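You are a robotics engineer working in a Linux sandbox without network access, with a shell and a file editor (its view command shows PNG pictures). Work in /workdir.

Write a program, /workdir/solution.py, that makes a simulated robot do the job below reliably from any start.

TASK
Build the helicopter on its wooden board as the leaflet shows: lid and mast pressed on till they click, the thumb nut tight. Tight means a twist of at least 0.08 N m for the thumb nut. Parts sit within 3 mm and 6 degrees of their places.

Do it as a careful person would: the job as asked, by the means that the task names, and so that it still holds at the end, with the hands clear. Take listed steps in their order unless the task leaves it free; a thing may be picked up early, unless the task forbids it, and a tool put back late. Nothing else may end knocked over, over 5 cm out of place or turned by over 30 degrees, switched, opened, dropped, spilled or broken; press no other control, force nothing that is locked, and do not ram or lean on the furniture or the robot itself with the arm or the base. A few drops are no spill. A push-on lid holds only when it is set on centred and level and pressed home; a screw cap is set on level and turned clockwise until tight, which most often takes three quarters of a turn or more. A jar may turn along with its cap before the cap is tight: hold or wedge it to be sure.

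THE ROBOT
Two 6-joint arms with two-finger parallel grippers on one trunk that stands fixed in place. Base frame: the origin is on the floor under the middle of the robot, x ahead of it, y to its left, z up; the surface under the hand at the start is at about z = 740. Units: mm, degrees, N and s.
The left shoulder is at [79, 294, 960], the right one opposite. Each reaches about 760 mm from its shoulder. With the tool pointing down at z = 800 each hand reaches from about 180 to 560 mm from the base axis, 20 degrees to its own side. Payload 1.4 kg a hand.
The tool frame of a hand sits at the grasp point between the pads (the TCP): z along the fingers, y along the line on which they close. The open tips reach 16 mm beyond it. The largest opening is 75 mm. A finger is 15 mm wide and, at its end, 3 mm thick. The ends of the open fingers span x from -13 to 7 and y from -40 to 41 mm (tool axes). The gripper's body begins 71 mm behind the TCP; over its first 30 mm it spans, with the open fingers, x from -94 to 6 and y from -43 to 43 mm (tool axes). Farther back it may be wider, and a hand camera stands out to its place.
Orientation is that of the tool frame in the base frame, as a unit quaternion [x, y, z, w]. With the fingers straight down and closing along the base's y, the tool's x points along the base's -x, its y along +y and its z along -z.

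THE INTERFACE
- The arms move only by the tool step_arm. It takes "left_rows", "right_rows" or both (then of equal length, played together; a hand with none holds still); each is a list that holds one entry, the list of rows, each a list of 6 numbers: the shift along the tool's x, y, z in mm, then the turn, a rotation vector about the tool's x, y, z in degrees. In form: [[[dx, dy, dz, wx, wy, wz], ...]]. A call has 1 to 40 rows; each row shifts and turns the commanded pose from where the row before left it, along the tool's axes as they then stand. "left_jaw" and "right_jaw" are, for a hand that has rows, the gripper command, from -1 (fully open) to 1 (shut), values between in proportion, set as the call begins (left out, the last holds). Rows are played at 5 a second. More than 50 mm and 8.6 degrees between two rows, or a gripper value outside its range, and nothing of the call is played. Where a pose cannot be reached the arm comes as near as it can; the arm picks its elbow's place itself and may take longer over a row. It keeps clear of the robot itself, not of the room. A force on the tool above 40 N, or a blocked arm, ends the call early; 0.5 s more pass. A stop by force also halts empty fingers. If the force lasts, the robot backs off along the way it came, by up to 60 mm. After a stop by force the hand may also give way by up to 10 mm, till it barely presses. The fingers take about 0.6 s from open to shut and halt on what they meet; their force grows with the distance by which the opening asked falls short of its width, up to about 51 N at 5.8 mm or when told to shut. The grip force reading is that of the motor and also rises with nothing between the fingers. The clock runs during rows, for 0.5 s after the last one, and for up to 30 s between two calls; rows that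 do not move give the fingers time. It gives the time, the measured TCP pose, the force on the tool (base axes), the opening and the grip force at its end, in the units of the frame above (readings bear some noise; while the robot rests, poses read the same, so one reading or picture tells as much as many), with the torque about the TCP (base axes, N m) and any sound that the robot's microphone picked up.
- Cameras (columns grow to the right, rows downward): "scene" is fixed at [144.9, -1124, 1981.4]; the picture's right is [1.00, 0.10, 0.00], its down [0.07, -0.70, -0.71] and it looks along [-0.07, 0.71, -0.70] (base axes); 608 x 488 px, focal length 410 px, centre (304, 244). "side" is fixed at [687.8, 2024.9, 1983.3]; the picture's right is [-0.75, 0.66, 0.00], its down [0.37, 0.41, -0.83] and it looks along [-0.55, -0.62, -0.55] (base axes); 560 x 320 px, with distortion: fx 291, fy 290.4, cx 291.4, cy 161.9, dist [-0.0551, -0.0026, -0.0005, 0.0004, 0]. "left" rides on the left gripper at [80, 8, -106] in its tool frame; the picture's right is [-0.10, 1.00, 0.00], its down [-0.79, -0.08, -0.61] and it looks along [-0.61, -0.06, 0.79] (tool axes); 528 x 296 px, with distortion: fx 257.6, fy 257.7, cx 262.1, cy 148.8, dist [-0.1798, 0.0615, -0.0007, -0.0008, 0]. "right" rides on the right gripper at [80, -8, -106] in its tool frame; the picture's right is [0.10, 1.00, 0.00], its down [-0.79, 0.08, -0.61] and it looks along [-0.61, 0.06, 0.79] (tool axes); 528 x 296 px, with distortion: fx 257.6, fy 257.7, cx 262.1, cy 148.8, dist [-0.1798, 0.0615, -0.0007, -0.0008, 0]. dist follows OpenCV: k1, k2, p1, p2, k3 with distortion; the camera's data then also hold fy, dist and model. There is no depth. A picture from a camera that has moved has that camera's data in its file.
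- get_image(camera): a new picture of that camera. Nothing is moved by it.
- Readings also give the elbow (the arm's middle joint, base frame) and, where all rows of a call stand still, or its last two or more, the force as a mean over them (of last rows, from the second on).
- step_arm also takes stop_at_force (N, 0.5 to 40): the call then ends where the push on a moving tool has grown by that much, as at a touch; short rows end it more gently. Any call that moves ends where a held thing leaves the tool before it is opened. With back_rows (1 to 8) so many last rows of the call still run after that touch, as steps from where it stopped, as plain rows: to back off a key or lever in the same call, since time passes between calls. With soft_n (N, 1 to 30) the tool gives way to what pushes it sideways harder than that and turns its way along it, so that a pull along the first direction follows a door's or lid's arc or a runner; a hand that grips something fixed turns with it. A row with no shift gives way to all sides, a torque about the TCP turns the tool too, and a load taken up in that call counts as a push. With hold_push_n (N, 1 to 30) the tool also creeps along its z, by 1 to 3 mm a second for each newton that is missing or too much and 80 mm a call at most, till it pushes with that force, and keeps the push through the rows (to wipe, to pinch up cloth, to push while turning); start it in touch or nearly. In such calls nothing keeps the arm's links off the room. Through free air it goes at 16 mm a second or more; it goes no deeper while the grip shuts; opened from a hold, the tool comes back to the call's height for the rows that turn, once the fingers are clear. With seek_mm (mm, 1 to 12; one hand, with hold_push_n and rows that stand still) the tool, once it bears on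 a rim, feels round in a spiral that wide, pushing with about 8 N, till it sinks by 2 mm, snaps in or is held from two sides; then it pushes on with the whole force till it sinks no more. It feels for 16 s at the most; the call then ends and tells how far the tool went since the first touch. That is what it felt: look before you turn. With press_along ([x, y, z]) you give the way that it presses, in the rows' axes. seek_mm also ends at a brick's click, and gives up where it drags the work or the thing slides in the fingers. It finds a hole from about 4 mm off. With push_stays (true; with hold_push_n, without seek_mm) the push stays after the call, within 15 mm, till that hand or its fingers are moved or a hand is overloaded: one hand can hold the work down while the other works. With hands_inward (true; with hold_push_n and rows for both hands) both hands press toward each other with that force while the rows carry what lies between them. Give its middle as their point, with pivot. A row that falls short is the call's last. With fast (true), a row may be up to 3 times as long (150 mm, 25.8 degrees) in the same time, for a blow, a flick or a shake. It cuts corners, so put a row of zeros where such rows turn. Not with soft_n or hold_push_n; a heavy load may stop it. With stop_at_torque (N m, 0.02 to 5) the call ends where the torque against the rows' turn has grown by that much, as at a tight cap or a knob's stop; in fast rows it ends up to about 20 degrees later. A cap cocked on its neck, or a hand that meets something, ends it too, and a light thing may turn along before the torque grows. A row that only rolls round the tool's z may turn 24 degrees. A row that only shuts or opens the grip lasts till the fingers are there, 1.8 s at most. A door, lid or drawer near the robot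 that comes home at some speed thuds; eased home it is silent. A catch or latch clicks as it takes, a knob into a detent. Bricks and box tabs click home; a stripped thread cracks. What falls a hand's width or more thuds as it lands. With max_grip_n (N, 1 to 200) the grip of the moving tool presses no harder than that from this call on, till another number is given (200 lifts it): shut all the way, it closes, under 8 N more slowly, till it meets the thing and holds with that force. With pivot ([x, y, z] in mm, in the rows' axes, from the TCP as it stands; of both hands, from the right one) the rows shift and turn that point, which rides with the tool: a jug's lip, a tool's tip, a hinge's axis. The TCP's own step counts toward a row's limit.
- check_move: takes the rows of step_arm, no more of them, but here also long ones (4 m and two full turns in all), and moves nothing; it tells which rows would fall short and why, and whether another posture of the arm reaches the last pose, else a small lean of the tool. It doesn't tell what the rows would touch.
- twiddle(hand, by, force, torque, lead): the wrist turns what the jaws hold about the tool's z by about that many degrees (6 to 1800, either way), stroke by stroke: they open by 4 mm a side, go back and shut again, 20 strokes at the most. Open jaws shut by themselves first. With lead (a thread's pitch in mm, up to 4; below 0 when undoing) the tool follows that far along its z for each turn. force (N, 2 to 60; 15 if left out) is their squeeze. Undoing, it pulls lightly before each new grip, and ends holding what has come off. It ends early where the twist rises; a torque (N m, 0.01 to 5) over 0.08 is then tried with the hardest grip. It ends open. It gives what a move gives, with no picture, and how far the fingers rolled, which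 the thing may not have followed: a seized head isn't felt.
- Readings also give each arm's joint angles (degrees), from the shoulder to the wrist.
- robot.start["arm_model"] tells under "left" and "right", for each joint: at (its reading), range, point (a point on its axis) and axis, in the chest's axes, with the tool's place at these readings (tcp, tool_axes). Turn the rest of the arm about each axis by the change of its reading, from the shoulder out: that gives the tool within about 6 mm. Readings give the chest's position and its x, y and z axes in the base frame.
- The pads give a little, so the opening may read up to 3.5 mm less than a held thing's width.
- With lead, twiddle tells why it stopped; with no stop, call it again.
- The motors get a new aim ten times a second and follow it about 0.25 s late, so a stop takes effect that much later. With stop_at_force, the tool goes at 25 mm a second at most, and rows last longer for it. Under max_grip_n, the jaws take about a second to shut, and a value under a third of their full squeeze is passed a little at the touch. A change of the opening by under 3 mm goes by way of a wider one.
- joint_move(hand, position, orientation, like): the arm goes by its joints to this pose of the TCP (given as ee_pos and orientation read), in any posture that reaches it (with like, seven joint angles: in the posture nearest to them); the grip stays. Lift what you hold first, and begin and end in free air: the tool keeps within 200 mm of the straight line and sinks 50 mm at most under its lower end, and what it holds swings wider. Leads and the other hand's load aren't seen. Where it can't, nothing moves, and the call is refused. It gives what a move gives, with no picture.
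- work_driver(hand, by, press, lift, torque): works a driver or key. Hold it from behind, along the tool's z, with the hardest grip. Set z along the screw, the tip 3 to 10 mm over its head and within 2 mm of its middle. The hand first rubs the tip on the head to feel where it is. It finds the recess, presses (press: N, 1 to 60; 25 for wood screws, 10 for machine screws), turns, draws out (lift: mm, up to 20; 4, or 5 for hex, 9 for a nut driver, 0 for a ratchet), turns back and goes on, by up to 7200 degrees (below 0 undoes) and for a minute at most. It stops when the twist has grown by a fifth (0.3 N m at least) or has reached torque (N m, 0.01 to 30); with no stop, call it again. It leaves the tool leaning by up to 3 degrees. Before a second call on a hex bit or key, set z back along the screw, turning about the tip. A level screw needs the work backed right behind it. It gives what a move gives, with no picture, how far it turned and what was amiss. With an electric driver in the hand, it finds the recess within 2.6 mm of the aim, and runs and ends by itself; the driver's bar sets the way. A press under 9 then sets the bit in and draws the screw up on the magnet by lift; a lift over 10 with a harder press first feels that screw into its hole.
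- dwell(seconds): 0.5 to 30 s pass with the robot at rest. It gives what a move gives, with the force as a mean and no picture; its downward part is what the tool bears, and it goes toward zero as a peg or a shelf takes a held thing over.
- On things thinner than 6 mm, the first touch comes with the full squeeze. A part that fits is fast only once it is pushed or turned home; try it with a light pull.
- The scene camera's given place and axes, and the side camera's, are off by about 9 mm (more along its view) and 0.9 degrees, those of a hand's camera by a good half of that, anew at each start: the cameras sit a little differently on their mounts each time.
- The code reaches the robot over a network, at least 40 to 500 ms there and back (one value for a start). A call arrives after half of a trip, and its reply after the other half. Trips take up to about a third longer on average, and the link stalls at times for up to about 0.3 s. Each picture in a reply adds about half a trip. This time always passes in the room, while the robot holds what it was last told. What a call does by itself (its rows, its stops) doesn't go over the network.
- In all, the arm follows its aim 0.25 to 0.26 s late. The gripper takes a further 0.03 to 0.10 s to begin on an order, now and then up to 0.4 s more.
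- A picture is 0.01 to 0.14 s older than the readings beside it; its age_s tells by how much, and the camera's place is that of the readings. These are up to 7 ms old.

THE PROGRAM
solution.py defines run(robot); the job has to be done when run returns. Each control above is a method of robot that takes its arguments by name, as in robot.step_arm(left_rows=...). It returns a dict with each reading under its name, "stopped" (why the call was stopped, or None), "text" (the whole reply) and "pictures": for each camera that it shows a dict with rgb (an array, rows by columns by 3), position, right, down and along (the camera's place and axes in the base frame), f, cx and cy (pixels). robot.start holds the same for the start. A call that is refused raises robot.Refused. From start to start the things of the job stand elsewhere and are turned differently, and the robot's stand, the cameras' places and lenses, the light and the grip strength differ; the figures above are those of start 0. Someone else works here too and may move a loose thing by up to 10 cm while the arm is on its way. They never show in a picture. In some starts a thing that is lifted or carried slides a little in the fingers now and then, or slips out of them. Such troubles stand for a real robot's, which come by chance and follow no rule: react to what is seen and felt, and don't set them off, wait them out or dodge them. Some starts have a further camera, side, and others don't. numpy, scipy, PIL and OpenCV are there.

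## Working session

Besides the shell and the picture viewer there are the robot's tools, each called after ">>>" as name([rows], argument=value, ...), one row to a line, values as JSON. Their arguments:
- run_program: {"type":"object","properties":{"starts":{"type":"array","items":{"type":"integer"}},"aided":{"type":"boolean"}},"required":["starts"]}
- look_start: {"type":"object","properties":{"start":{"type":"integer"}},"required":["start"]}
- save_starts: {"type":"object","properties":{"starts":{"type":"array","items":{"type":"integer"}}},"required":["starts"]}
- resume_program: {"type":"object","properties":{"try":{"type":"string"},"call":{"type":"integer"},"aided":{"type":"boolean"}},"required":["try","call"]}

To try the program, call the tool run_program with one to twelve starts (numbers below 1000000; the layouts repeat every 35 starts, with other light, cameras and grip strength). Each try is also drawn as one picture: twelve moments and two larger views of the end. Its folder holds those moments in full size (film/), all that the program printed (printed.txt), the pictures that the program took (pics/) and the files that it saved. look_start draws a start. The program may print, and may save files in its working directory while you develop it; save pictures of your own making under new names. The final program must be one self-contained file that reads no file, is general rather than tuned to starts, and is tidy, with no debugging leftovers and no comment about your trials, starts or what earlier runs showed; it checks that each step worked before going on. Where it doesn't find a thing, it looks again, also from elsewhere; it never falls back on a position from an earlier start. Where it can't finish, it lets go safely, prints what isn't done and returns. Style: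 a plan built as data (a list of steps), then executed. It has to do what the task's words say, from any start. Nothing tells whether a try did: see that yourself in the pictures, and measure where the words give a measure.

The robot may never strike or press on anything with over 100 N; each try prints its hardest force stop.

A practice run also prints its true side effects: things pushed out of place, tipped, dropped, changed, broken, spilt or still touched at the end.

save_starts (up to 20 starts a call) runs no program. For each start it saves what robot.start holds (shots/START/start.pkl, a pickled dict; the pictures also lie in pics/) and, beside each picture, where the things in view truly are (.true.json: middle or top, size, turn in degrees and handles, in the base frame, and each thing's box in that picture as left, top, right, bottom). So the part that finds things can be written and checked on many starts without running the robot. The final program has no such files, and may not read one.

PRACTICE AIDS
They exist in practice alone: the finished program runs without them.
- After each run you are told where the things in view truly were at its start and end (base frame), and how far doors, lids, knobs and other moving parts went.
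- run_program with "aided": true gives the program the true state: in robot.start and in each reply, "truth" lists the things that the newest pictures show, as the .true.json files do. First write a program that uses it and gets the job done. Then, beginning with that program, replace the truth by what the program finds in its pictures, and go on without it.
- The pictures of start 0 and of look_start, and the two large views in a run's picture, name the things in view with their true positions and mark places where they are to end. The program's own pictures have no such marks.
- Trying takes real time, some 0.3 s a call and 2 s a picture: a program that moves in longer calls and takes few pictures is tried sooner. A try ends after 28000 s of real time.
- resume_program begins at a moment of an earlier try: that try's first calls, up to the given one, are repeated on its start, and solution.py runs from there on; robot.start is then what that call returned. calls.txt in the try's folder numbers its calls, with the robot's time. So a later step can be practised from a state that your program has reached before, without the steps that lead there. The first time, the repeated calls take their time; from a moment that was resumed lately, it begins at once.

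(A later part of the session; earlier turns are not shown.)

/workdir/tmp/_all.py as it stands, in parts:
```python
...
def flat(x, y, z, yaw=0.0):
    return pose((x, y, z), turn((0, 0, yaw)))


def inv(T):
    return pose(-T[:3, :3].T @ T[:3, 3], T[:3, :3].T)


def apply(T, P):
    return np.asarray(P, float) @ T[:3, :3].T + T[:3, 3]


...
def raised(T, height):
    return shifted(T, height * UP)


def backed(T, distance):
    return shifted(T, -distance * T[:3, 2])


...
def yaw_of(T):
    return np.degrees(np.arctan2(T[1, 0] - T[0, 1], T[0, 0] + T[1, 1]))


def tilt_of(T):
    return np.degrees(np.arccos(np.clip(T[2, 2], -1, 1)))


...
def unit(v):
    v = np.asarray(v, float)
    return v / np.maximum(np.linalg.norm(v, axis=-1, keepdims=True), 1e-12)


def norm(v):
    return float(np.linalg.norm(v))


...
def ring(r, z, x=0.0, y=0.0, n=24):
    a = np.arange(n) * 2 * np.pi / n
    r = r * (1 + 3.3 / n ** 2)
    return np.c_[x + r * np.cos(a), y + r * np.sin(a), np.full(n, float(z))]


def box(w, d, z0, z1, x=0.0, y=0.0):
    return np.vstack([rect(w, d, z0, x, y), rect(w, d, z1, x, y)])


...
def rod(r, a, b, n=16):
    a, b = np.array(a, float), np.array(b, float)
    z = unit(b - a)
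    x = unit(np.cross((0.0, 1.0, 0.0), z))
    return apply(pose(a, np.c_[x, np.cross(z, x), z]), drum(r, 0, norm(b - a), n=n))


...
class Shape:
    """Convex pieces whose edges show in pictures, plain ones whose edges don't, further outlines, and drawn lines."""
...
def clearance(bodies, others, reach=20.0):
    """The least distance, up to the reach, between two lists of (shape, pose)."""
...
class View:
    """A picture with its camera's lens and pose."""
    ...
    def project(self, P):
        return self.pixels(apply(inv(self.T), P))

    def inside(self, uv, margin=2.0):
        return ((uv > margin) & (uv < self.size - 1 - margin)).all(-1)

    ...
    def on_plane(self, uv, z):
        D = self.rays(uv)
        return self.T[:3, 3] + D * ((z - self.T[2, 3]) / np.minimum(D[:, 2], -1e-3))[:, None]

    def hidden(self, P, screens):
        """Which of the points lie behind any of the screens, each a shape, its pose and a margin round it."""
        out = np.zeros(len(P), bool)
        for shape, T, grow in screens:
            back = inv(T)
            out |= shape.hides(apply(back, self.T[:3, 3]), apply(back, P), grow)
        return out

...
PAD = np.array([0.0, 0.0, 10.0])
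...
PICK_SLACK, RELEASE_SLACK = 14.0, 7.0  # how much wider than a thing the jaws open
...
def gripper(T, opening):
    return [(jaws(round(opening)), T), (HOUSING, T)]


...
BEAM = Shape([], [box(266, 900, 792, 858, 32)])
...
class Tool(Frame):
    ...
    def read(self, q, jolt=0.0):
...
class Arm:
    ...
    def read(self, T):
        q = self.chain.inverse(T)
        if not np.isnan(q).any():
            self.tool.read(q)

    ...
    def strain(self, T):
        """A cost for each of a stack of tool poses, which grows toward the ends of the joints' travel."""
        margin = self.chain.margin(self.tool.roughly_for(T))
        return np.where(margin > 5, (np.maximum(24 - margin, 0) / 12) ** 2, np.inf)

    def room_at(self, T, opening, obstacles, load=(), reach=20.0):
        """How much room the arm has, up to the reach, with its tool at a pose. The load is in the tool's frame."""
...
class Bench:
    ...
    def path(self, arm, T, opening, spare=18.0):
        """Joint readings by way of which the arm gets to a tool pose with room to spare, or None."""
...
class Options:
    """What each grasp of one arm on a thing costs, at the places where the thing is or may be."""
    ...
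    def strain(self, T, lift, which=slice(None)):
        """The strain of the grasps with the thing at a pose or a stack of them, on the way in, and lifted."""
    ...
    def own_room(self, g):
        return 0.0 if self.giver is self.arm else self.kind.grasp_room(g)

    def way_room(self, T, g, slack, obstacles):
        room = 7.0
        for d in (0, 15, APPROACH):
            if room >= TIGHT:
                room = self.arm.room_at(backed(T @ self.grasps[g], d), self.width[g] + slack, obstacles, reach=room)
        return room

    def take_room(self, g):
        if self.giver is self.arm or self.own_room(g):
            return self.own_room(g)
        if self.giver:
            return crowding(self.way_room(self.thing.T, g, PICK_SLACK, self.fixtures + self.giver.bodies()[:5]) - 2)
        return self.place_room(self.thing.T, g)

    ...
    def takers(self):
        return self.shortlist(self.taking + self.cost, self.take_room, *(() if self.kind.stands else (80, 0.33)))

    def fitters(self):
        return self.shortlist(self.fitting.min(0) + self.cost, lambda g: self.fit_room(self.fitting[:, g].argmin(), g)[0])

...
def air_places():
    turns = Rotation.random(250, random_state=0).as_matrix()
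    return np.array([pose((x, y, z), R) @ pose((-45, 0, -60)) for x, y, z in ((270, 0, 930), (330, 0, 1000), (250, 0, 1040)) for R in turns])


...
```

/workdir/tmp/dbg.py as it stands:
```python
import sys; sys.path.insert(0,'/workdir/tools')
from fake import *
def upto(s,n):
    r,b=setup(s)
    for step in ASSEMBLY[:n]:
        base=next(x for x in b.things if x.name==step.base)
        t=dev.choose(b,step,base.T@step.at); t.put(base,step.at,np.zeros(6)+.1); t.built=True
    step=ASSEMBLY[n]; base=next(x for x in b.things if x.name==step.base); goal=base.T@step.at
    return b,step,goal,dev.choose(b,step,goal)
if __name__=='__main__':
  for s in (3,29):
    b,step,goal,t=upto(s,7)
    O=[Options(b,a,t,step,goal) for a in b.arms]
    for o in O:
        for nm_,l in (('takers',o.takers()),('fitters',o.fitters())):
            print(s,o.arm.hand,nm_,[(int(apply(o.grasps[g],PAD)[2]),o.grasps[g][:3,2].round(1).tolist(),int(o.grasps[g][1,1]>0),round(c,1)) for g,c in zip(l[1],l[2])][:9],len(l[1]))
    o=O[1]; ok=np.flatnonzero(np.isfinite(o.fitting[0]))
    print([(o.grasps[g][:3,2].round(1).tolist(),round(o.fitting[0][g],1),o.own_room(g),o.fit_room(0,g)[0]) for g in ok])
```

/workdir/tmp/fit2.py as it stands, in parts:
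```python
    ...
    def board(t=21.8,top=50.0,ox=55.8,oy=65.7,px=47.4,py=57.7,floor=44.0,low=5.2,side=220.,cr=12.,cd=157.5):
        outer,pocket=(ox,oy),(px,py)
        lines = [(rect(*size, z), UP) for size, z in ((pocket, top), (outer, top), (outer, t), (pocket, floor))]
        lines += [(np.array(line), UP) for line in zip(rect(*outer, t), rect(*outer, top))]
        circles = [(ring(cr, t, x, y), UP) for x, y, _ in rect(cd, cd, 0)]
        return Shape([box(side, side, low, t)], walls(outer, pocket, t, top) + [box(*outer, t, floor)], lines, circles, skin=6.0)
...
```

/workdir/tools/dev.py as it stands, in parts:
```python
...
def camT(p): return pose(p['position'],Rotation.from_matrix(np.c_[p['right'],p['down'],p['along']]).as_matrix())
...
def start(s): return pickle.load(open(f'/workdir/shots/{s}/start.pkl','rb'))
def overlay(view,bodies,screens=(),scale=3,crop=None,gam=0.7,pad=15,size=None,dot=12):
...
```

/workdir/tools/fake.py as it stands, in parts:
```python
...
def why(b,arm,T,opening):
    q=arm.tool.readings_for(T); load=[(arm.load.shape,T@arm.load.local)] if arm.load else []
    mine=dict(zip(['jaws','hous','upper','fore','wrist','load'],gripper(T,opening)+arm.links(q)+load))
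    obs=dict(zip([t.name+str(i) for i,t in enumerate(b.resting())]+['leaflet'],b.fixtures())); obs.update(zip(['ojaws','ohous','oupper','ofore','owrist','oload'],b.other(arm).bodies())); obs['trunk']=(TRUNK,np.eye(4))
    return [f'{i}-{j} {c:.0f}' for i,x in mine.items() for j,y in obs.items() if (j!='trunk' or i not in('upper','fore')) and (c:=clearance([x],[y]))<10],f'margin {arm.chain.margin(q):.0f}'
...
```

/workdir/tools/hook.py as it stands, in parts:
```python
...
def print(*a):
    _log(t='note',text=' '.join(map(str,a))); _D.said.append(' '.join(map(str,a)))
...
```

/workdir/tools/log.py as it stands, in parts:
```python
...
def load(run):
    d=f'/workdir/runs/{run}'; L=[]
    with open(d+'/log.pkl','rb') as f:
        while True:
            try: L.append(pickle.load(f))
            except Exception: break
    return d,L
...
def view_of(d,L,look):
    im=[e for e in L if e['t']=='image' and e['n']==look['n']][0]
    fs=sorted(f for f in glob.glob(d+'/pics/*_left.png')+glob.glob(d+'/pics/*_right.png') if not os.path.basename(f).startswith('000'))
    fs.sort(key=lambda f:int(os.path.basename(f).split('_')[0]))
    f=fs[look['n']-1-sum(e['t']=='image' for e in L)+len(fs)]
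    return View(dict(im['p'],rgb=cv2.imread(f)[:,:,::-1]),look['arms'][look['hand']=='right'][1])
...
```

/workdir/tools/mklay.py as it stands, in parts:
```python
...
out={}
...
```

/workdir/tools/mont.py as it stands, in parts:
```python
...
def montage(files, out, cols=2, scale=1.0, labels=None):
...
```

View /workdir/tmp/m.png

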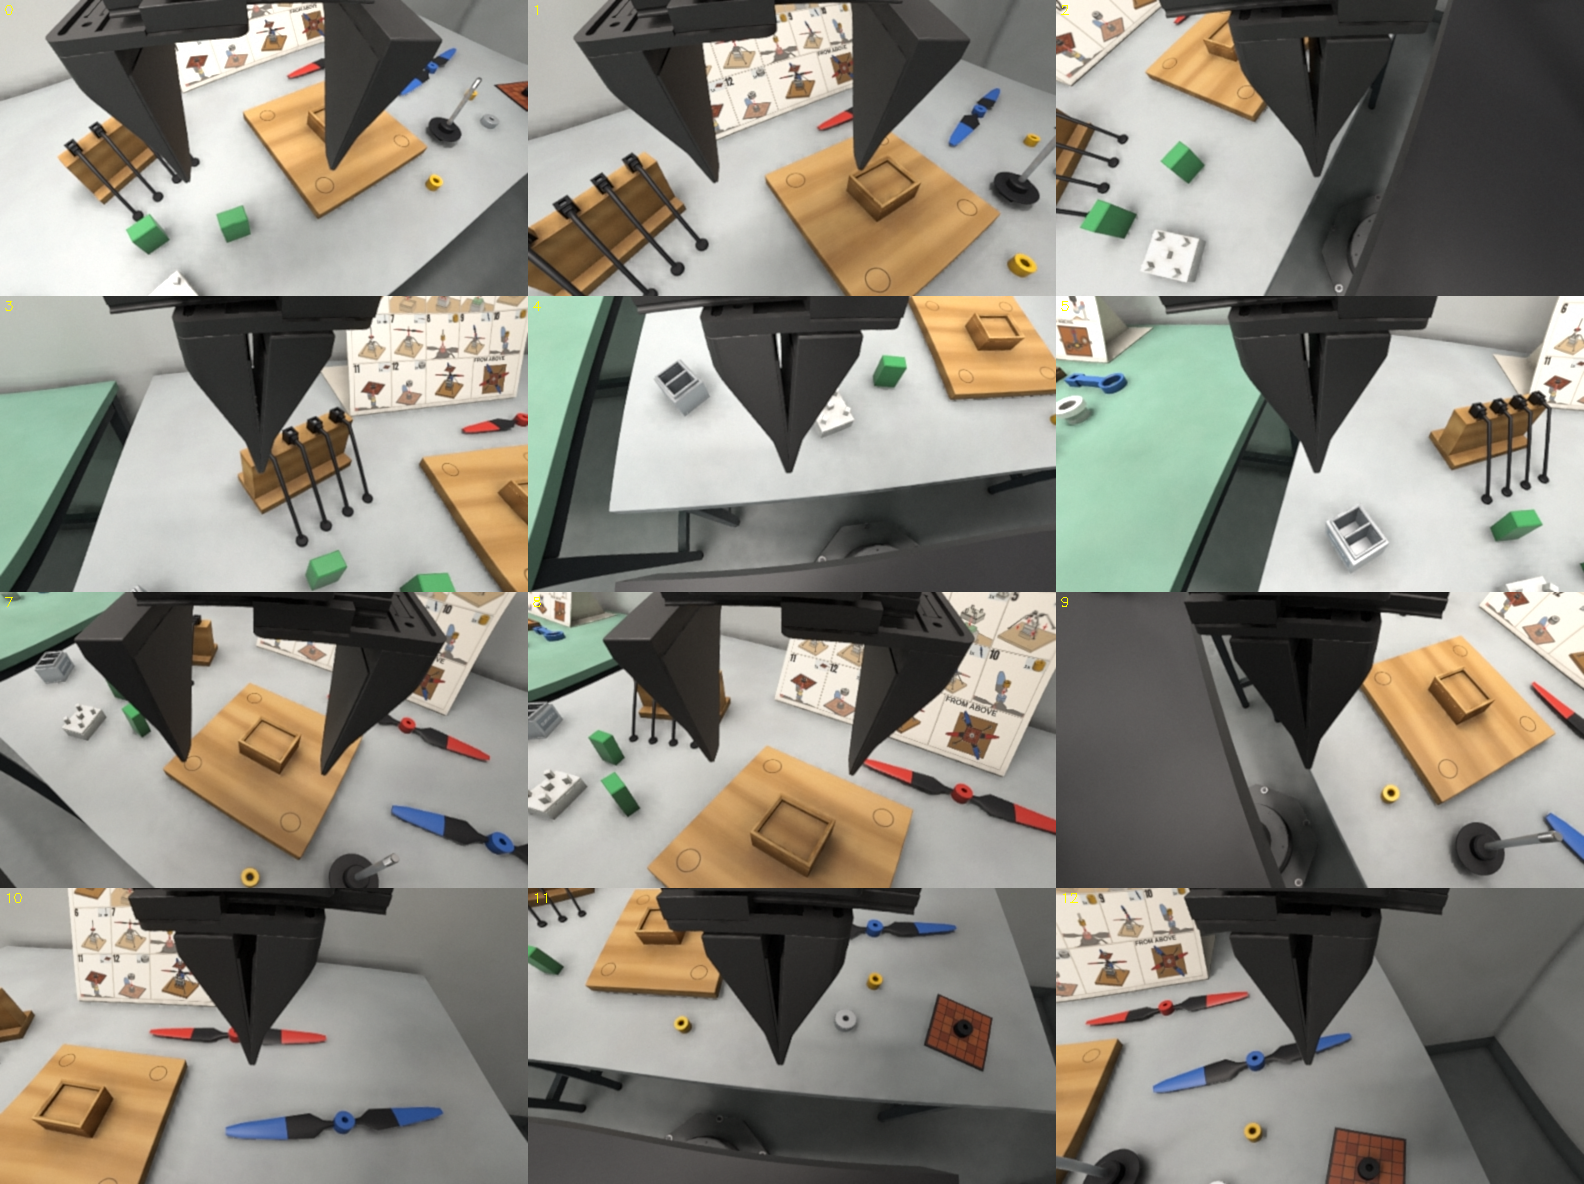

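```bash
cd /workdir; export OMP_NUM_THREADS=1 OPENBLAS_NUM_THREADS=1; ls shots | wc -l; ls runs; cat > tmp/col.py <<'EOF'
import sys; sys.path.insert(0,'/workdir/tools')
from log import *
PR={'board':{'wood':[(x,y,20) for x in(-95,-50,50,95) for y in(-60,0,60)]},'holder':{'wood':[(-3,y,82) for y in(-75,-38,0,38,75)]+[(-18.4,y,50) for y in(-38,0,38)]},
'cell':{'green':[(x,y,z) for x in(-4,4) for y in(-10,10) for z in(10,45)]},'spacer':{'yellow':ring(7,16,n=6)},'nut':{'grey':ring(9,14,n=6),'hole':[(0,0,14)]},
'red rotor':{'red':[(x,0,8) for x in(-125,-95,95,125)],'black':[(x,0,8) for x in(-55,55)]},'blue rotor':{'blue':[(x,0,8) for x in(-125,-95,95,125)],'black':[(x,0,8) for x in(-55,55)]},
'panel':{'orange':[(x,y,3) for x in(-30,30) for y in(-30,0,30)],'black':ring(8,16,n=4)},'lid':{'white':[(x,y,22) for x,y in((20,0),(-20,0),(0,16),(0,-16))]},'mast':{'black':ring(22,18,n=6)},
'fuselage':{'grey':[(0,0,10),(20,15,10),(-20,15,10),(20,-15,10),(-20,-15,10)],'in':[(11,0,43),(-11,0,43)]}}
S=collections.defaultdict(list); TB=[]
for r in sorted(os.listdir('runs')):
    if not r.startswith(('012','013')): continue
    d,L=load(r)
    for e in [e for e in L if e['t']=='look'][:14]:
        v=view_of(d,L,e); k=int(e['hand']=='right'); a=e['arms']
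        scr=[(*g,3) for g in gripper(a[k][0],a[k][2])[:1]]+[(BEAM,np.eye(4),12)]
        G=np.array([(x,y,740) for x in range(200,620,20) for y in range(-450,450,20)],float); uv=v.project(G); ok=v.inside(uv); ok[ok]=~v.hidden(G[ok],scr)
        px=v.rgb[uv[ok,1].astype(int),uv[ok,0].astype(int)]
        if len(px)<10: continue
        sat=1-px.min(1)/np.maximum(px.max(1),1); px=px[(sat<0.25)&(px.max(1)>60)]
        tb=np.median(px,0); TB.append(tb)
        hsv=cv2.cvtColor((v.rgb/tb).astype(np.float32),cv2.COLOR_RGB2HSV)
        for n,T,kn,b in e['things']:
            if not kn or n not in PR: continue
            f=[x for x in L if x['t']=='fit' and x['n']==e['n'] and x['name']==n and x['ok']]
            if not f: continue
            for c,P in PR[n].items():
                P=apply(T,P); uv=v.project(P); ok=v.inside(uv); ok[ok]=~v.hidden(P[ok],scr)
                S[n,c]+=list(hsv[(uv[ok,1]+.5).astype(int),(uv[ok,0]+.5).astype(int)])
TB=np.array(TB); print('table',np.percentile(TB[:,1],(0,10,50,90,100)),np.percentile(TB[:,0]/TB[:,1],(0,50,100)),np.percentile(TB[:,2]/TB[:,1],(0,50,100)))
for k,v in S.items():
    v=np.array(v); v[:,0]=(v[:,0]+40)%360-40
    print(k,len(v),'h',np.percentile(v[:,0],(5,15,50,85,95)).round(),'s',np.percentile(v[:,1],(5,15,50,85,95)),'v',np.percentile(v[:,2],(5,15,50,85,95)))
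EOF
python tmp/col.py
```

```text
35
002_start1
004_start0
005_start0
006_start29
006_start3
006_start5
006_start9
007_start5
007_start9
008_start29
008_start9
009_start29
010_start29
011_start29
012_start29
012_start3
013_start13
013_start16
013_start2
013_start29
013_start3
013_start8
014_start8
table [126.5  136.65 163.   197.45 223.  ] [0.9  0.98 1.04] [0.93 0.99 1.04]
('board', 'wood') 661 h [29. 30. 32. 33. 34.] s [0.48 0.5  0.53 0.55 0.57] v [0.75 0.92 1.1  1.26 1.35]
('fuselage', 'grey') 131 h [185. 197. 214. 254. 274.] s [0.01 0.02 0.04 0.08 0.1 ] v [0.25 0.33 0.59 0.9  1.11]
('fuselage', 'in') 53 h [189. 199. 210. 229. 243.] s [0.02 0.04 0.07 0.11 0.12] v [0.23 0.25 0.34 0.49 0.84]
('lid', 'white') 89 h [  1.  14.  25.  34. 257.] s [0.01 0.02 0.04 0.05 0.06] v [1.19 1.28 1.34 1.51 1.62]
('cell', 'green') 431 h [130. 131. 132. 134. 136.] s [0.33 0.39 0.45 0.5  0.51] v [0.35 0.44 0.73 0.94 1.11]
('spacer', 'yellow') 338 h [40. 40. 42. 43. 45.] s [0.56 0.6  0.67 0.76 0.82] v [1.04 1.21 1.35 1.49 1.69]
('mast', 'black') 158 h [-32. -21. 215. 291. 311.] s [0.02 0.02 0.03 0.06 0.07] v [0.19 0.21 0.27 0.39 0.48]
('holder', 'wood') 177 h [ 10.  29.  31.  33. 228.] s [0.04 0.24 0.53 0.57 0.6 ] v [0.14 0.23 0.83 1.03 1.17]
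('red rotor', 'red') 114 h [2. 2. 3. 4. 4.] s [0.57 0.68 0.73 0.75 0.75] v [0.83 0.94 1.05 1.19 1.22]
('red rotor', 'black') 57 h [-25.   7. 227. 270. 308.] s [0.01 0.02 0.04 0.06 0.07] v [0.18 0.19 0.23 0.26 0.28]
('blue rotor', 'blue') 139 h [219. 219. 220. 221. 222.] s [0.49 0.54 0.63 0.67 0.69] v [0.79 0.82 0.96 1.11 1.14]
('blue rotor', 'black') 66 h [-31. -20. 220. 279. 296.] s [0.02 0.02 0.04 0.05 0.08] v [0.17 0.19 0.23 0.32 0.36]
('panel', 'orange') 130 h [13. 13. 14. 16. 16.] s [0.46 0.49 0.56 0.61 0.63] v [0.51 0.59 0.72 0.84 0.89]
('panel', 'black') 87 h [-28. -11.  12. 232. 284.] s [0.02 0.04 0.08 0.28 0.41] v [0.18 0.2  0.25 0.35 0.38]
('nut', 'grey') 119 h [ -9. 221. 252. 290. 304.] s [0.01 0.01 0.02 0.02 0.03] v [0.87 0.91 1.22 1.48 1.76]
('nut', 'hole') 20 h [115. 161. 205. 296. 299.] s [0.02 0.02 0.04 0.07 0.19] v [0.04 0.12 0.2  0.28 0.3 ]
```

```bash
cd /workdir; export OMP_NUM_THREADS=1 OPENBLAS_NUM_THREADS=1; cat > tmp/drysum.py <<'EOF'
import re
t=open('/workdir/tmp/dry_a.txt').read()+open('/workdir/tmp/dry_b.txt').read()
for blk in sorted(t.split('\n#')[1:],key=lambda b:int(b.split()[0])):
    parts=blk.split('|'); out=[]
    for k,p in enumerate(parts[1:]):
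        costs=[float(x) for x in re.findall(r'[LR](-?\d+\.\d)t',p)]
        if 'FAIL' in p or 'nopath' in p or (k<4 and p.strip()) or ('relay' in p and 'leg' not in p) or (costs and max(costs)>(22 if 'leg' in p else 6)) or p.count('relay')>2: out.append(f'{k-4}:'+' '.join(p.split())[:230])
    print(parts[0].strip().replace('board ',''),'legrelays',sum(p.count('relay') for p in parts if 'leg' in p),*out,re.findall(r'cpu \d+',blk))
EOF
python tmp/drysum.py
```

```text
0 [465. -20.] legrelays 3 ['cpu 37']
1 [415. -70.] legrelays 2 ['cpu 55']
2 [ 365. -120.] legrelays 2 ['cpu 90']
3 [465. -20.] legrelays 2 -1:R7.0t0>relay[6s] 7:leg FAIL no grasp of the leg is within reach ['cpu 53']
4 [515. -20.] legrelays 0 -3:L7.5t0>relay[8s] []
5 [465. -70.] legrelays 2 7:leg FAIL no grasp of the leg is within reach []
```

```bash
cd /workdir; export OMP_NUM_THREADS=1 OPENBLAS_NUM_THREADS=1; pkill -f fake.py; tail -c 400 tmp/dry_b.txt; cat > tmp/dbg2.py <<'EOF'
from dbg import *
b,step,goal,t=upto(3,7)
L,R=[Options(b,a,t,step,goal) for a in b.arms]
_,a,ac=L.takers(); _,f,fc=R.fitters(); P=air_places()
for g,c in zip(a,ac):
    ap=[min(clearance(gripper(backed(L.grasps[g],d),L.width[g]+PICK_SLACK),gripper(backed(R.grasps[j],e),R.width[j]+PICK_SLACK)) for d,e in((0,0),(0,25),(25,0))) for j in f]
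    if max(ap)>8: print(int(apply(L.grasps[g],PAD)[2]),L.grasps[g][:3,2].round(1),L.grasps[g][:3,0].round(1),round(c,1),np.round(ap),np.isfinite(L.strain(P,0,[g])+R.strain(P,0,f)).sum(0))
print(len(a))
b,step,goal,t=upto(3,4); R=Options(b,b.arms[1],t,step,goal); L=Options(b,b.arms[0],t,step,goal); print(len(L.takers()[1]))
EOF
cd tmp; python dbg2.py
```

```text
12d3[12s] | blue R1.4t18@10 | spac R1.7t12d3[15s] | pane R0.2t18 | nut R2.0t18 calls 353 rows 2350 pics 205 cpu 90

#4 board [515. -20.] |  |  L7.5t0>relay[8s] |  |  FAIL no grasp of the nut is within reach | fuse L0.4t30 | cell FAIL no grasp of the cell is within reach | cell FAIL no grasp of the cell is within reach | lid L2.1t36 | leg L9.4t60@82>relay | leg R10.1t50@27>relay | leg L2.2t24d6@92 29
18
```

```bash
cd /workdir/tmp; export OMP_NUM_THREADS=1 OPENBLAS_NUM_THREADS=1; cat > dbg2.py <<'EOF'
from dbg import *
b,step,goal,t=upto(3,7)
L,R=[Options(b,a,t,step,goal) for a in b.arms]
_,a,ac=L.takers(); _,f,fc=R.fitters(); P=air_places()
z=np.array([int(apply(G,PAD)[2]) for G in L.grasps])
print(collections.Counter(z[a].tolist()))
for h in sorted(set(z)):
    G=np.flatnonzero((z==h)&np.isfinite(L.taking)); own=[g for g in G if L.own_room(g)==0]
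    print(h,len(G),'own',len(own),'room',sum(np.isfinite(L.take_room(g)) for g in own))
for g,c in list(zip(a,ac))[-8:]:
    ap=[min(clearance(gripper(backed(L.grasps[g],d),L.width[g]+PICK_SLACK),gripper(backed(R.grasps[j],e),R.width[j]+PICK_SLACK)) for d,e in((0,0),(0,25),(25,0))) for j in f]
    print(z[g],L.grasps[g][:3,2].round(1),L.grasps[g][:3,0].round(1),round(c,1),np.round(ap))
b,step,goal,t=upto(4,1)
print([(x.name,x.T[:2,3].round().tolist()) for x in b.things if x.name in('cell','nut','spacer')])
for a in b.arms:
    o=Options(b,a,t,step,goal); print(a.hand,len(o.takers()[1]),len(o.fitters()[1]),np.isfinite(o.fitting).sum())
    for tw,g in np.argwhere(np.isfinite(o.fitting)):
        T=o.goals[tw]
        if o.own_room(g)==0 and tw==0 and 180-tilt_of(T@o.grasps[g])<38: print(round(180-tilt_of(T@o.grasps[g])),o.width[g],round(a.room_at(raised(T,40)@o.grasps[g],o.width[g],o.fixtures,reach=9),1),[round(o.way_room(raised(T,d),g,7,o.fixtures),1) for d in(12,16,20,25)])
EOF
python dbg2.py | sed 's/np.float64//g'
```

```text
Counter({26: 8, 81: 7, 47: 7, 67: 4, 92: 3})
26 113 own 89 room 46
47 108 own 95 room 61
67 100 own 84 room 69
81 94 own 50 room 43
92 12 own 12 room 12
26 [-0.4  0.2 -0.9] [ 0.9 -0.1 -0.4] 3.5 [-1 -1 -1 -1 -1]
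26 [-0.7  0.3 -0.7] [ 0.7 -0.  -0.7] 3.5 [-1 -1 -1 -1 -1]
81 [-0.2 -0.6 -0.8] [-0.8 -0.4  0.5] 3.9 [-1 -1 -1 -1 -1]
47 [ 0.2  0.8 -0.6] [-0.6  0.6  0.5] 4.0 [-1. -1. -1. -1. -0.]
47 [-0.2 -0.6 -0.7] [-0.8 -0.3  0.5] 4.5 [-1 -1 -1 -1 -1]
26 [ 0.3  0.6 -0.7] [-0.5  0.7  0.4] 4.7 [-1 -1 -1 -1 -1]
26 [-0.2 -0.6 -0.7] [-0.8 -0.3  0.5] 4.8 [-1 -1 -1 -1 -1]
26 [ 0.1 -0.5 -0.9] [-0.8 -0.5  0.2] 5.4 [-1 -1 -1 -1 -1]
[('nut', [703.0, -21.0]), ('cell', [377.0, 378.0]), ('spacer', [450.0, 128.0]), ('cell', [620.0, 170.0]), ('spacer', [400.0, -340.0])]
left 0 14 38
30 32 9 [(3.8), 7.0, 7.0, 7.0]
36 32 9 [(4.5), 7.0, 7.0, 7.0]
36 19 9 [(4.1), 7.0, 7.0, 7.0]
30 19 9 [(3.9), 7.0, 7.0, 7.0]
24 19 9 [(4.6), 7.0, 7.0, 7.0]
right 0 16 44
36 32 9 [(4.5), 7.0, 7.0, 7.0]
30 32 9 [(3.8), 7.0, 7.0, 7.0]
36 32 9 [(5.2), 7.0, 7.0, 7.0]
30 32 9 [(5.3), 7.0, 7.0, 7.0]
36 19 9 [(4.1), 7.0, 7.0, 7.0]
30 19 9 [(3.9), 7.0, 7.0, 7.0]
24 19 9 [(4.6), 7.0, 7.0, 7.0]
```

```bash
cd /workdir/tmp; export OMP_NUM_THREADS=1 OPENBLAS_NUM_THREADS=1; cat > dbg2.py <<'EOF'
from dbg import *
for s,n in ((4,1),(4,14),(20,14),(21,14),(24,10),(24,12),(24,14)):
    b,step,goal,t=upto(s,n)
    if t.name=='nut':
        for x in b.things:
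            if x.built and x.T[2,3]>835: x.known=False
    print(s,t.name,t.T[:2,3].round(),round(yaw_of(t.T)),'board',b.board.T[:2,3],'holder',b.holder.T[:2,3].round(),round(yaw_of(b.holder.T)))
    for a in b.arms:
        o=Options(b,a,t,step,goal); G=[g for g in np.flatnonzero(np.isfinite(o.taking)) if o.own_room(g)==0]
        print('  ',a.hand,len(G),len(o.takers()[1]))
        if len(o.takers()[1])==0:
          for g in sorted(G,key=lambda g:-np.abs((t.T@o.grasps[g])[2,2]))[:3]:
            T=t.T@o.grasps[g]; t.known=False; print('      ',round(180-tilt_of(T)),why(b,a,T,o.width[g]+14),why(b,a,backed(T,45),o.width[g]+14)[0],'low',round(min(apply(T,x.corners)[:,2].min() for x,_ in gripper(T,o.width[g]+14))-740,1)); t.known=True
EOF
python dbg2.py | sed 's/np.float64//g'; grep -h '^#4 ' -A0 /workdir/tmp/dry_*.txt | head -2 | cut -c1-200
```

```text
4 cell [620. 170.] 67 board [515. -20.] holder [532. 278.] 180
   left 10 0
       24 (['hous-holder1 7', 'hous-leg14 8', 'hous-leg15 -1'], 'margin 29') [] low 32.9
       30 (['hous-holder1 0', 'hous-leg14 6', 'hous-leg15 -1'], 'margin 47') [] low 32.7
       36 (['hous-holder1 -1', 'hous-leg14 3', 'hous-leg15 -1'], 'margin 59') [] low 32.6
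   right 5 0
       72 (['hous-board0 -1'], 'margin 14') ['hous-board0 -1', 'hous-fuselage2 0'] low -26.6
       78 (['hous-board0 -1', 'hous-fuselage2 9', 'fore-fuselage2 2', 'wrist-fuselage2 -1'], 'margin 23') ['hous-board0 -1', 'hous-fuselage2 -1', 'wrist-fuselage2 -0'] low -39.3
       84 (['hous-board0 -1', 'hous-fuselage2 3', 'fore-board0 9', 'fore-fuselage2 -1', 'wrist-board0 8', 'wrist-fuselage2 -1'], 'margin 26') ['hous-board0 -1', 'hous-fuselage2 -1', 'fore-fuselage2 -1', 'wrist-fuselage2 -1'] low -51.1
4 nut [703. -21.] 25 board [515. -20.] holder [532. 278.] 180
   left 41 0
       60 (['jaws-leaflet -1', 'hous-board0 -1', 'hous-leg9 3', 'wrist-lid3 4', 'wrist-leg9 -1'], 'margin 19') ['hous-board0 -1', 'hous-fuselage2 -1', 'hous-lid3 10', 'hous-cell5 5', 'hous-leg9 -0', 'wrist-lid3 6', 'wrist-leg9 2'] low -29.6
       60 (['jaws-leaflet -1', 'hous-board0 -1', 'hous-leg9 -1', 'wrist-leg9 6'], 'margin 22') ['hous-board0 -1', 'hous-leg9 9'] low -29.6
       60 (['jaws-leaflet -1', 'hous-board0 -1', 'hous-leg9 -1'], 'margin 14') ['hous-board0 -1', 'hous-leg9 3'] low -29.6
   right 54 0
       54 (['jaws-leaflet -1', 'hous-board0 -1', 'hous-leg8 3'], 'margin 23') ['hous-board0 -1', 'hous-fuselage2 1', 'hous-cell4 8', 'hous-leg8 4'] low -15.1
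       54 (['jaws-leaflet -1', 'hous-board0 -1', 'hous-leg8 -1'], 'margin 22') ['hous-board0 -1'] low -15.1
       54 (['jaws-leaflet -0', 'hous-board0 -1', 'wrist-leg8 7'], 'margin 14') ['hous-board0 -1', 'hous-fuselage2 -1', 'hous-lid3 -1', 'hous-cell4 -1', 'hous-cell5 -1', 'hous-leg8 -1'] low -15.1
20 nut [ 789. -469.] -118 board [ 515. -170.] holder [567. 118.] -163
   left 0 0
   right 13 0
       72 (['jaws-leaflet -1', 'hous-leaflet -1'], 'margin 14') ['jaws-leaflet -1'] low -57.2
       72 (['jaws-leaflet -1', 'hous-leaflet -0'], 'margin 10') ['jaws-leaflet -1'] low -57.2
       78 (['jaws-leaflet -1', 'hous-leaflet -1'], 'margin 13') ['jaws-leaflet -1'] low -69.9
21 nut [ 668. -361.] 48 board [415. -20.] holder [488. 281.] 150
   left 0 0
   right 99 0
       30 (['jaws-leaflet -1', 'hous-leaflet -1', 'wrist-leaflet 10'], 'margin 13') ['jaws-leaflet -1', 'hous-leaflet -1'] low 2.2
       30 (['jaws-leaflet -1', 'hous-leaflet -1', 'wrist-leaflet 4'], 'margin 22') ['jaws-leaflet -1', 'hous-leaflet -1'] low 2.2
       30 (['jaws-leaflet -1', 'hous-leaflet -1', 'wrist-leaflet -1'], 'margin 24') ['jaws-leaflet -1', 'hous-leaflet -1'] low 2.2
24 spacer [ 320. -140.] 71 board [ 465. -120.] holder [503. 137.] 175
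   left 240 24
   right 349 24
24 spacer [654. -60.] -153 board [ 465. -120.] holder [503. 137.] 175
   left 58 0
       54 (['hous-holder1 -1', 'hous-blue rotor6 10', 'wrist-blue rotor6 6'], 'margin 19') ['hous-holder1 -1', 'hous-blue rotor6 0'] low -15.3
       54 (['hous-board0 3', 'hous-holder1 -1', 'hous-blue rotor6 2', 'wrist-blue rotor6 -1'], 'margin 28') ['hous-holder1 -1', 'hous-blue rotor6 -1'] low -15.3
       54 (['hous-board0 -1', 'hous-blue rotor6 3', 'hous-leg15 5', 'wrist-blue rotor6 -1'], 'margin 29') ['hous-board0 3', 'hous-holder1 2', 'hous-blue rotor6 -1'] low -15.3
   right 80 0
       36 (['hous-board0 6', 'hous-fuselage2 4', 'hous-blue rotor6 -1', 'hous-cell9 10', 'hous-leg15 -1', 'fore-mast4 -1', 'wrist-blue rotor6 -1'], 'margin 15') ['hous-fuselage2 -1', 'hous-lid3 -1', 'hous-mast4 2', 'hous-blue rotor6 -1', 'hous-cell9 -1', 'hous-cell10 5', 'hous-leg13 8', 'hous-leg14 9', 'hous-leg15 -1', 'fore-mast4 9', 'wrist-blue rotor6 -1'] low 2.1
       36 (['hous-board0 5', 'hous-fuselage2 3', 'hous-blue rotor6 -1', 'hous-cell9 9', 'hous-leg15 8', 'fore-mast4 -1', 'wrist-blue rotor6 -1'], 'margin 19') ['hous-fuselage2 -1', 'hous-lid3 -1', 'hous-mast4 2', 'hous-blue rotor6 -1', 'hous-cell9 -1', 'hous-cell10 -1', 'hous-leg13 7', 'hous-leg14 -1', 'hous-leg15 -1', 'wrist-blue rotor6 -1'] low 2.1
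       36 (['hous-board0 9', 'hous-leg14 6', 'fore-mast4 -1', 'wrist-blue rotor6 1'], 'margin 16') ['hous-fuselage2 2', 'hous-lid3 -1', 'hous-mast4 6', 'hous-blue rotor6 10', 'hous-cell10 -0', 'hous-leg14 -1'] low 2.1
24 nut [ 719. -337.] 16 board [ 465. -120.] holder [503. 137.] 175
   left 0 0
   right 74 3
#4 board [515. -20.] |  |  L7.5t0>relay[8s] |  |  FAIL no grasp of the nut is within reach | fuse L0.4t30 | cell FAIL no grasp of the cell is within reach | cell FAIL no grasp of the cell is within re
```

```bash
cd /workdir/tmp; export OMP_NUM_THREADS=1 OPENBLAS_NUM_THREADS=1; cat > cam.py <<'EOF'
import sys; sys.path.insert(0,'/workdir/tools')
from log import *
C=[]
for r in ('013_start8','014_start8','013_start13','013_start3'):
    d,L=load(r)
    for e in L:
        if e['t']!='look': continue
        k=int(e['hand']=='right'); a=e['arms']; T=a[1-k][0]; c=apply(inv(a[k][1])@T,(85,0,-108))
        if c[2]>80 and abs(c[0]/c[2])<.8 and -.5<c[1]/c[2]<.15 and norm(c)<330:
            s=unit((inv(T)@a[k][1])[:3,3]-(85,0,-108))
            if all(norm(s-x[0])>.25 for x in C): C.append((s,r,d,L,e,norm(c)))
C.sort(key=lambda x:-abs(x[0][1])); print([(x[0].round(1).tolist(),round(x[5])) for x in C])
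ims=[]
for s,r,d,L,e,n in C[:6]:
    v=view_of(d,L,e); k=int(e['hand']=='right'); T=e['arms'][1-k][0]; Tc=e['arms'][1-k][1]
    old=Shape([box(38,54,-126,-88,84)]); new=Shape([box(42,42,-23,0)])
    u=v.project(apply(T,(70,0,-108))); R=70
    ims.append(overlay(v,[(old,T)],crop=tuple(int(max(x,0)) for x in(u[0]-R,u[1]-R*.8,u[0]+R,u[1]+R*.8)),size=(520,416),gam=.5,dot=8))
montage(ims,'/workdir/tmp/m.png',3,1,[str(x[0].round(1)) for x in C[:6]])
EOF
python cam.py
```

```text
[([0.0, -1.0, 0.0], 263), ([-0.3, 0.9, 0.2], 286), ([0.2, -0.9, -0.3], 252), ([-0.0, -0.9, 0.4], 263), ([-0.3, -0.9, 0.3], 286), ([-0.5, -0.8, 0.2], 306), ([-0.7, -0.0, 0.7], 327)]
```

View /workdir/tmp/m.png

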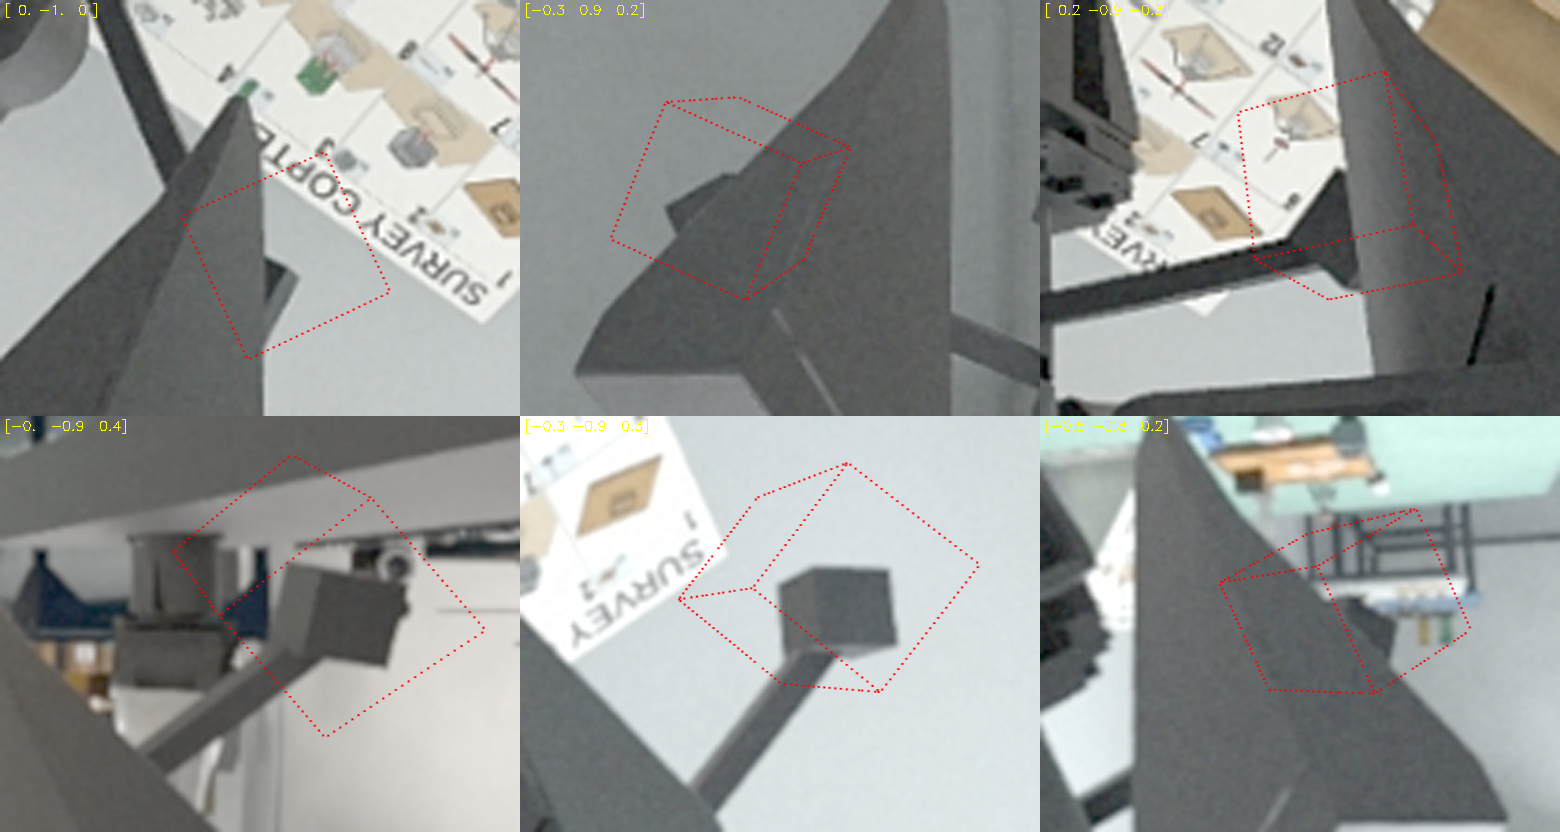

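```bash
cd /workdir/tmp; export OMP_NUM_THREADS=1 OPENBLAS_NUM_THREADS=1; cat >> cam.py <<'EOF'
ims=[]
for s,r,d,L,e,n in [C[k] for k in (3,4,2,1,5,6)]:
    v=view_of(d,L,e); k=int(e['hand']=='right'); T=e['arms'][1-k][0]; Tc=e['arms'][1-k][1]
    new=Shape([box(36,22,-22,-2)]); st=Shape([rod(4.5,(-10,0,-128),(88,0,-115),n=6)])
    u=v.project(apply(T,(55,0,-112))); R=70
    ims.append(overlay(v,[(new,Tc),(st,T)],crop=tuple(int(max(x,0)) for x in(u[0]-R,u[1]-R*.8,u[0]+R,u[1]+R*.8)),size=(400,320),gam=.5,dot=8))
montage(ims,'/workdir/tmp/m.png',3,1,['']*6)
EOF
python cam.py >/dev/null
```

```text
(no output)
```

View /workdir/tmp/m.png

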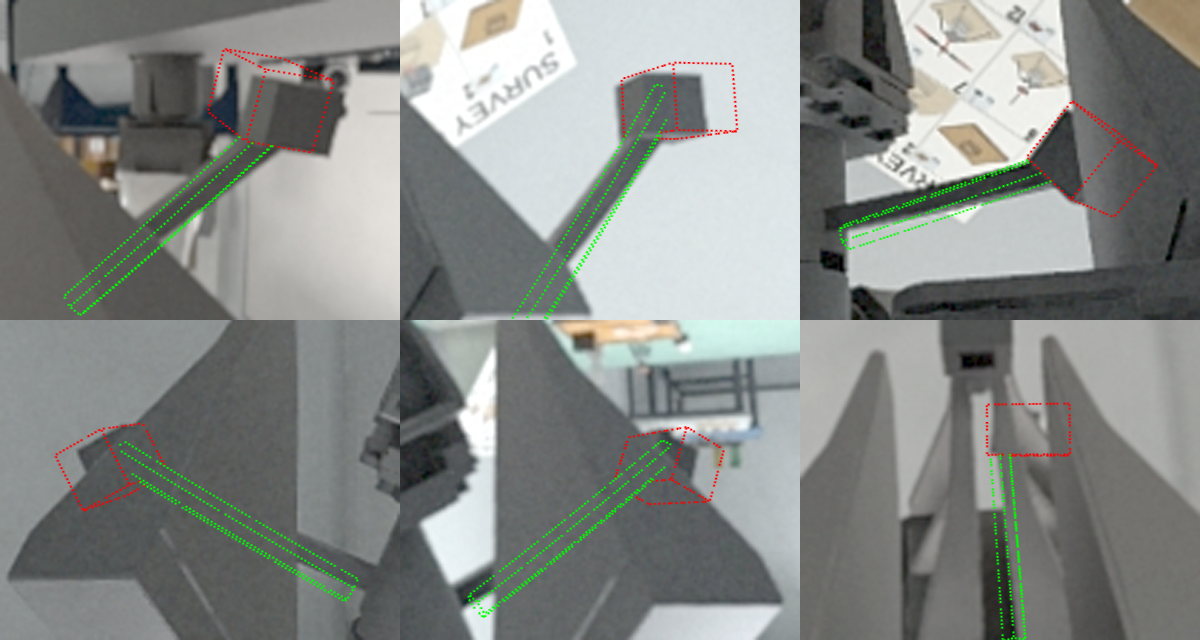

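```bash
cd /workdir/tmp; export OMP_NUM_THREADS=1 OPENBLAS_NUM_THREADS=1; cat > leaf.py <<'EOF'
import sys; sys.path.insert(0,'/workdir/tools')
from log import *
d,L=load('013_start13'); looks=[e for e in L if e['t']=='look'][:14]
for k,(u,v) in ((8,(248,108)),(8,(476,181)),(10,(78,111)),(12,(152,87)),(3,(351,116)),(3,(323,74))):
    V=view_of(d,L,looks[k]); print(k,V.on_plane([(527-u,295-v)],740).round())
ims=[]
for s in (13,21,4):
    st=start(s)
    for c in ('scene','side'):
        if c not in st['pictures']: ims.append(np.zeros((300,300,3),np.uint8)); continue
        p=st['pictures'][c]; V=View(p,camT(p)); u=V.project(np.array([[760,-120,850.]]))[0].astype(int); R=75 if c=='scene' else 40
        im=V.rgb[max(u[1]-R,0):u[1]+R,max(u[0]-R,0):u[0]+R,::-1].astype(np.uint8); ims.append(cv2.resize(im,(450,450),interpolation=cv2.INTER_CUBIC))
montage(ims[::2]+ims[1::2],'/workdir/tmp/m.png',3,1,['']*6)
EOF
python leaf.py
```

```text
8 [[713. 113. 740.]]
8 [[ 744. -314.  740.]]
10 [[717. 123. 740.]]
12 [[ 746. -304.  740.]]
3 [[723. 102. 740.]]
3 [[893. 111. 740.]]
```

View /workdir/tmp/m.png

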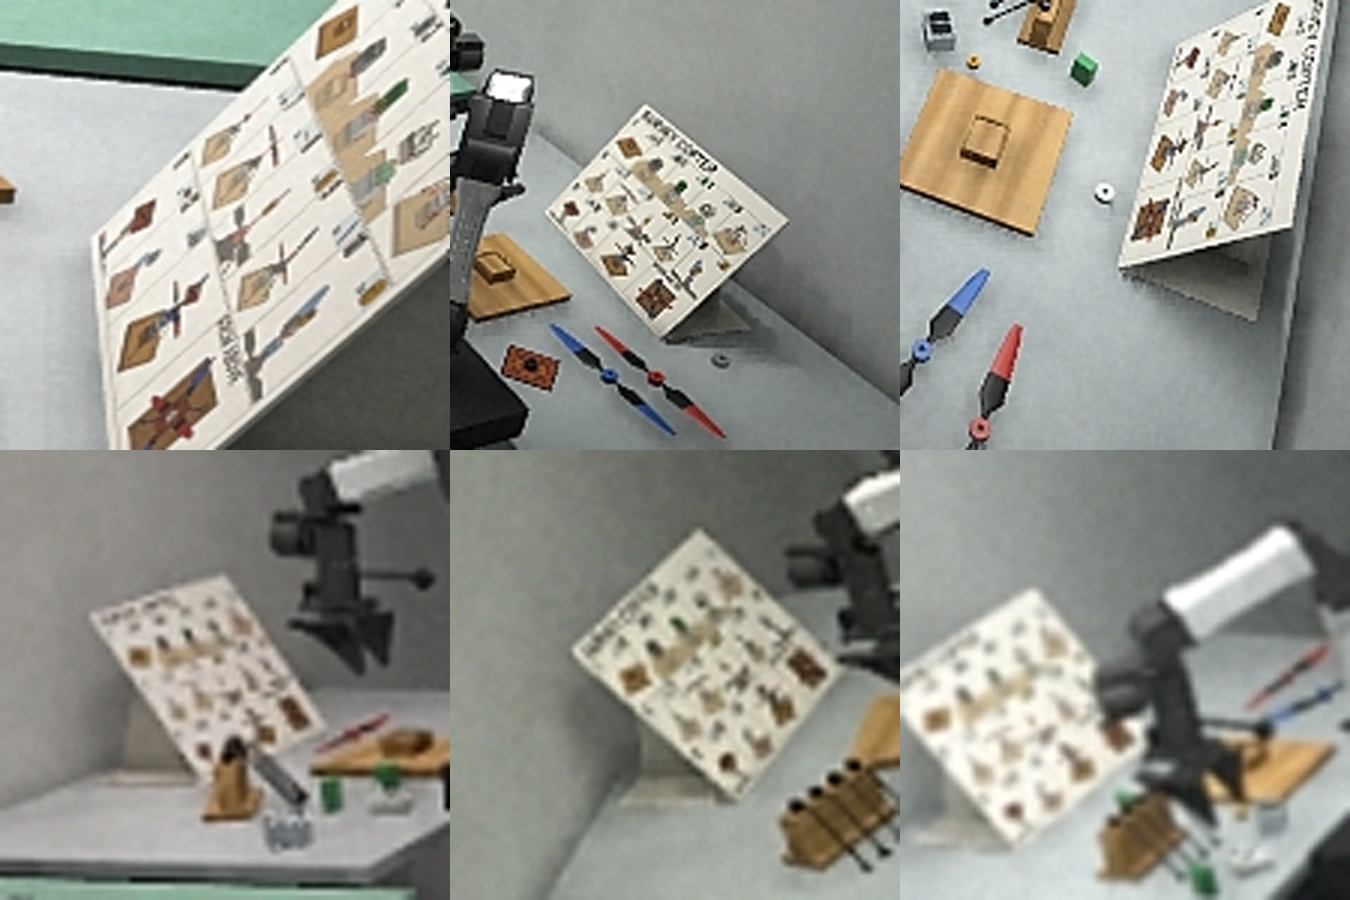

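```bash
cd /workdir/tmp; export OMP_NUM_THREADS=1 OPENBLAS_NUM_THREADS=1; cat > leaf.py <<'EOF'
import sys; sys.path.insert(0,'/workdir/tools')
from log import *
from scipy.optimize import least_squares
st=start(21); obs=[]
def px(c,x,y):
    p=st['pictures'][c]; V=View(p,camT(p)); u=V.project(np.array([[760,-120,850.]]))[0].astype(int); R=75 if c=='scene' else 40
    return V,np.maximum(u-R,0)+(np.array([x,y])+.5)*2*R/450-.5
obs=[((0,1),px('scene',97,213)),((0,-1),px('scene',214,337)),((1,1),px('scene',195,105)),((1,-1),px('scene',339,219)),((1,1),px('side',123,203)),((1,-1),px('side',251,79)),((0,1),px('side',283,353))]
def res(p):
    T=flat(p[0],p[1],740,p[2]); return np.concatenate([V.project(apply(T,[(a*p[4],b*p[3]/2,3+a*p[5])]))[0]-uv for (a,b),(V,uv) in obs])
r=least_squares(res,[620,-60,0,420,200,300]); print(r.x,r.fun)
EOF
python leaf.py
```

```text
[640.13 -96.67  -8.06 407.17 132.01 264.41] [ 0.23  0.29 -0.39  1.33 -0.11 -0.71 -0.51  0.4   0.29 -0.51 -1.24  0.78 -0.53 -0.04]
```

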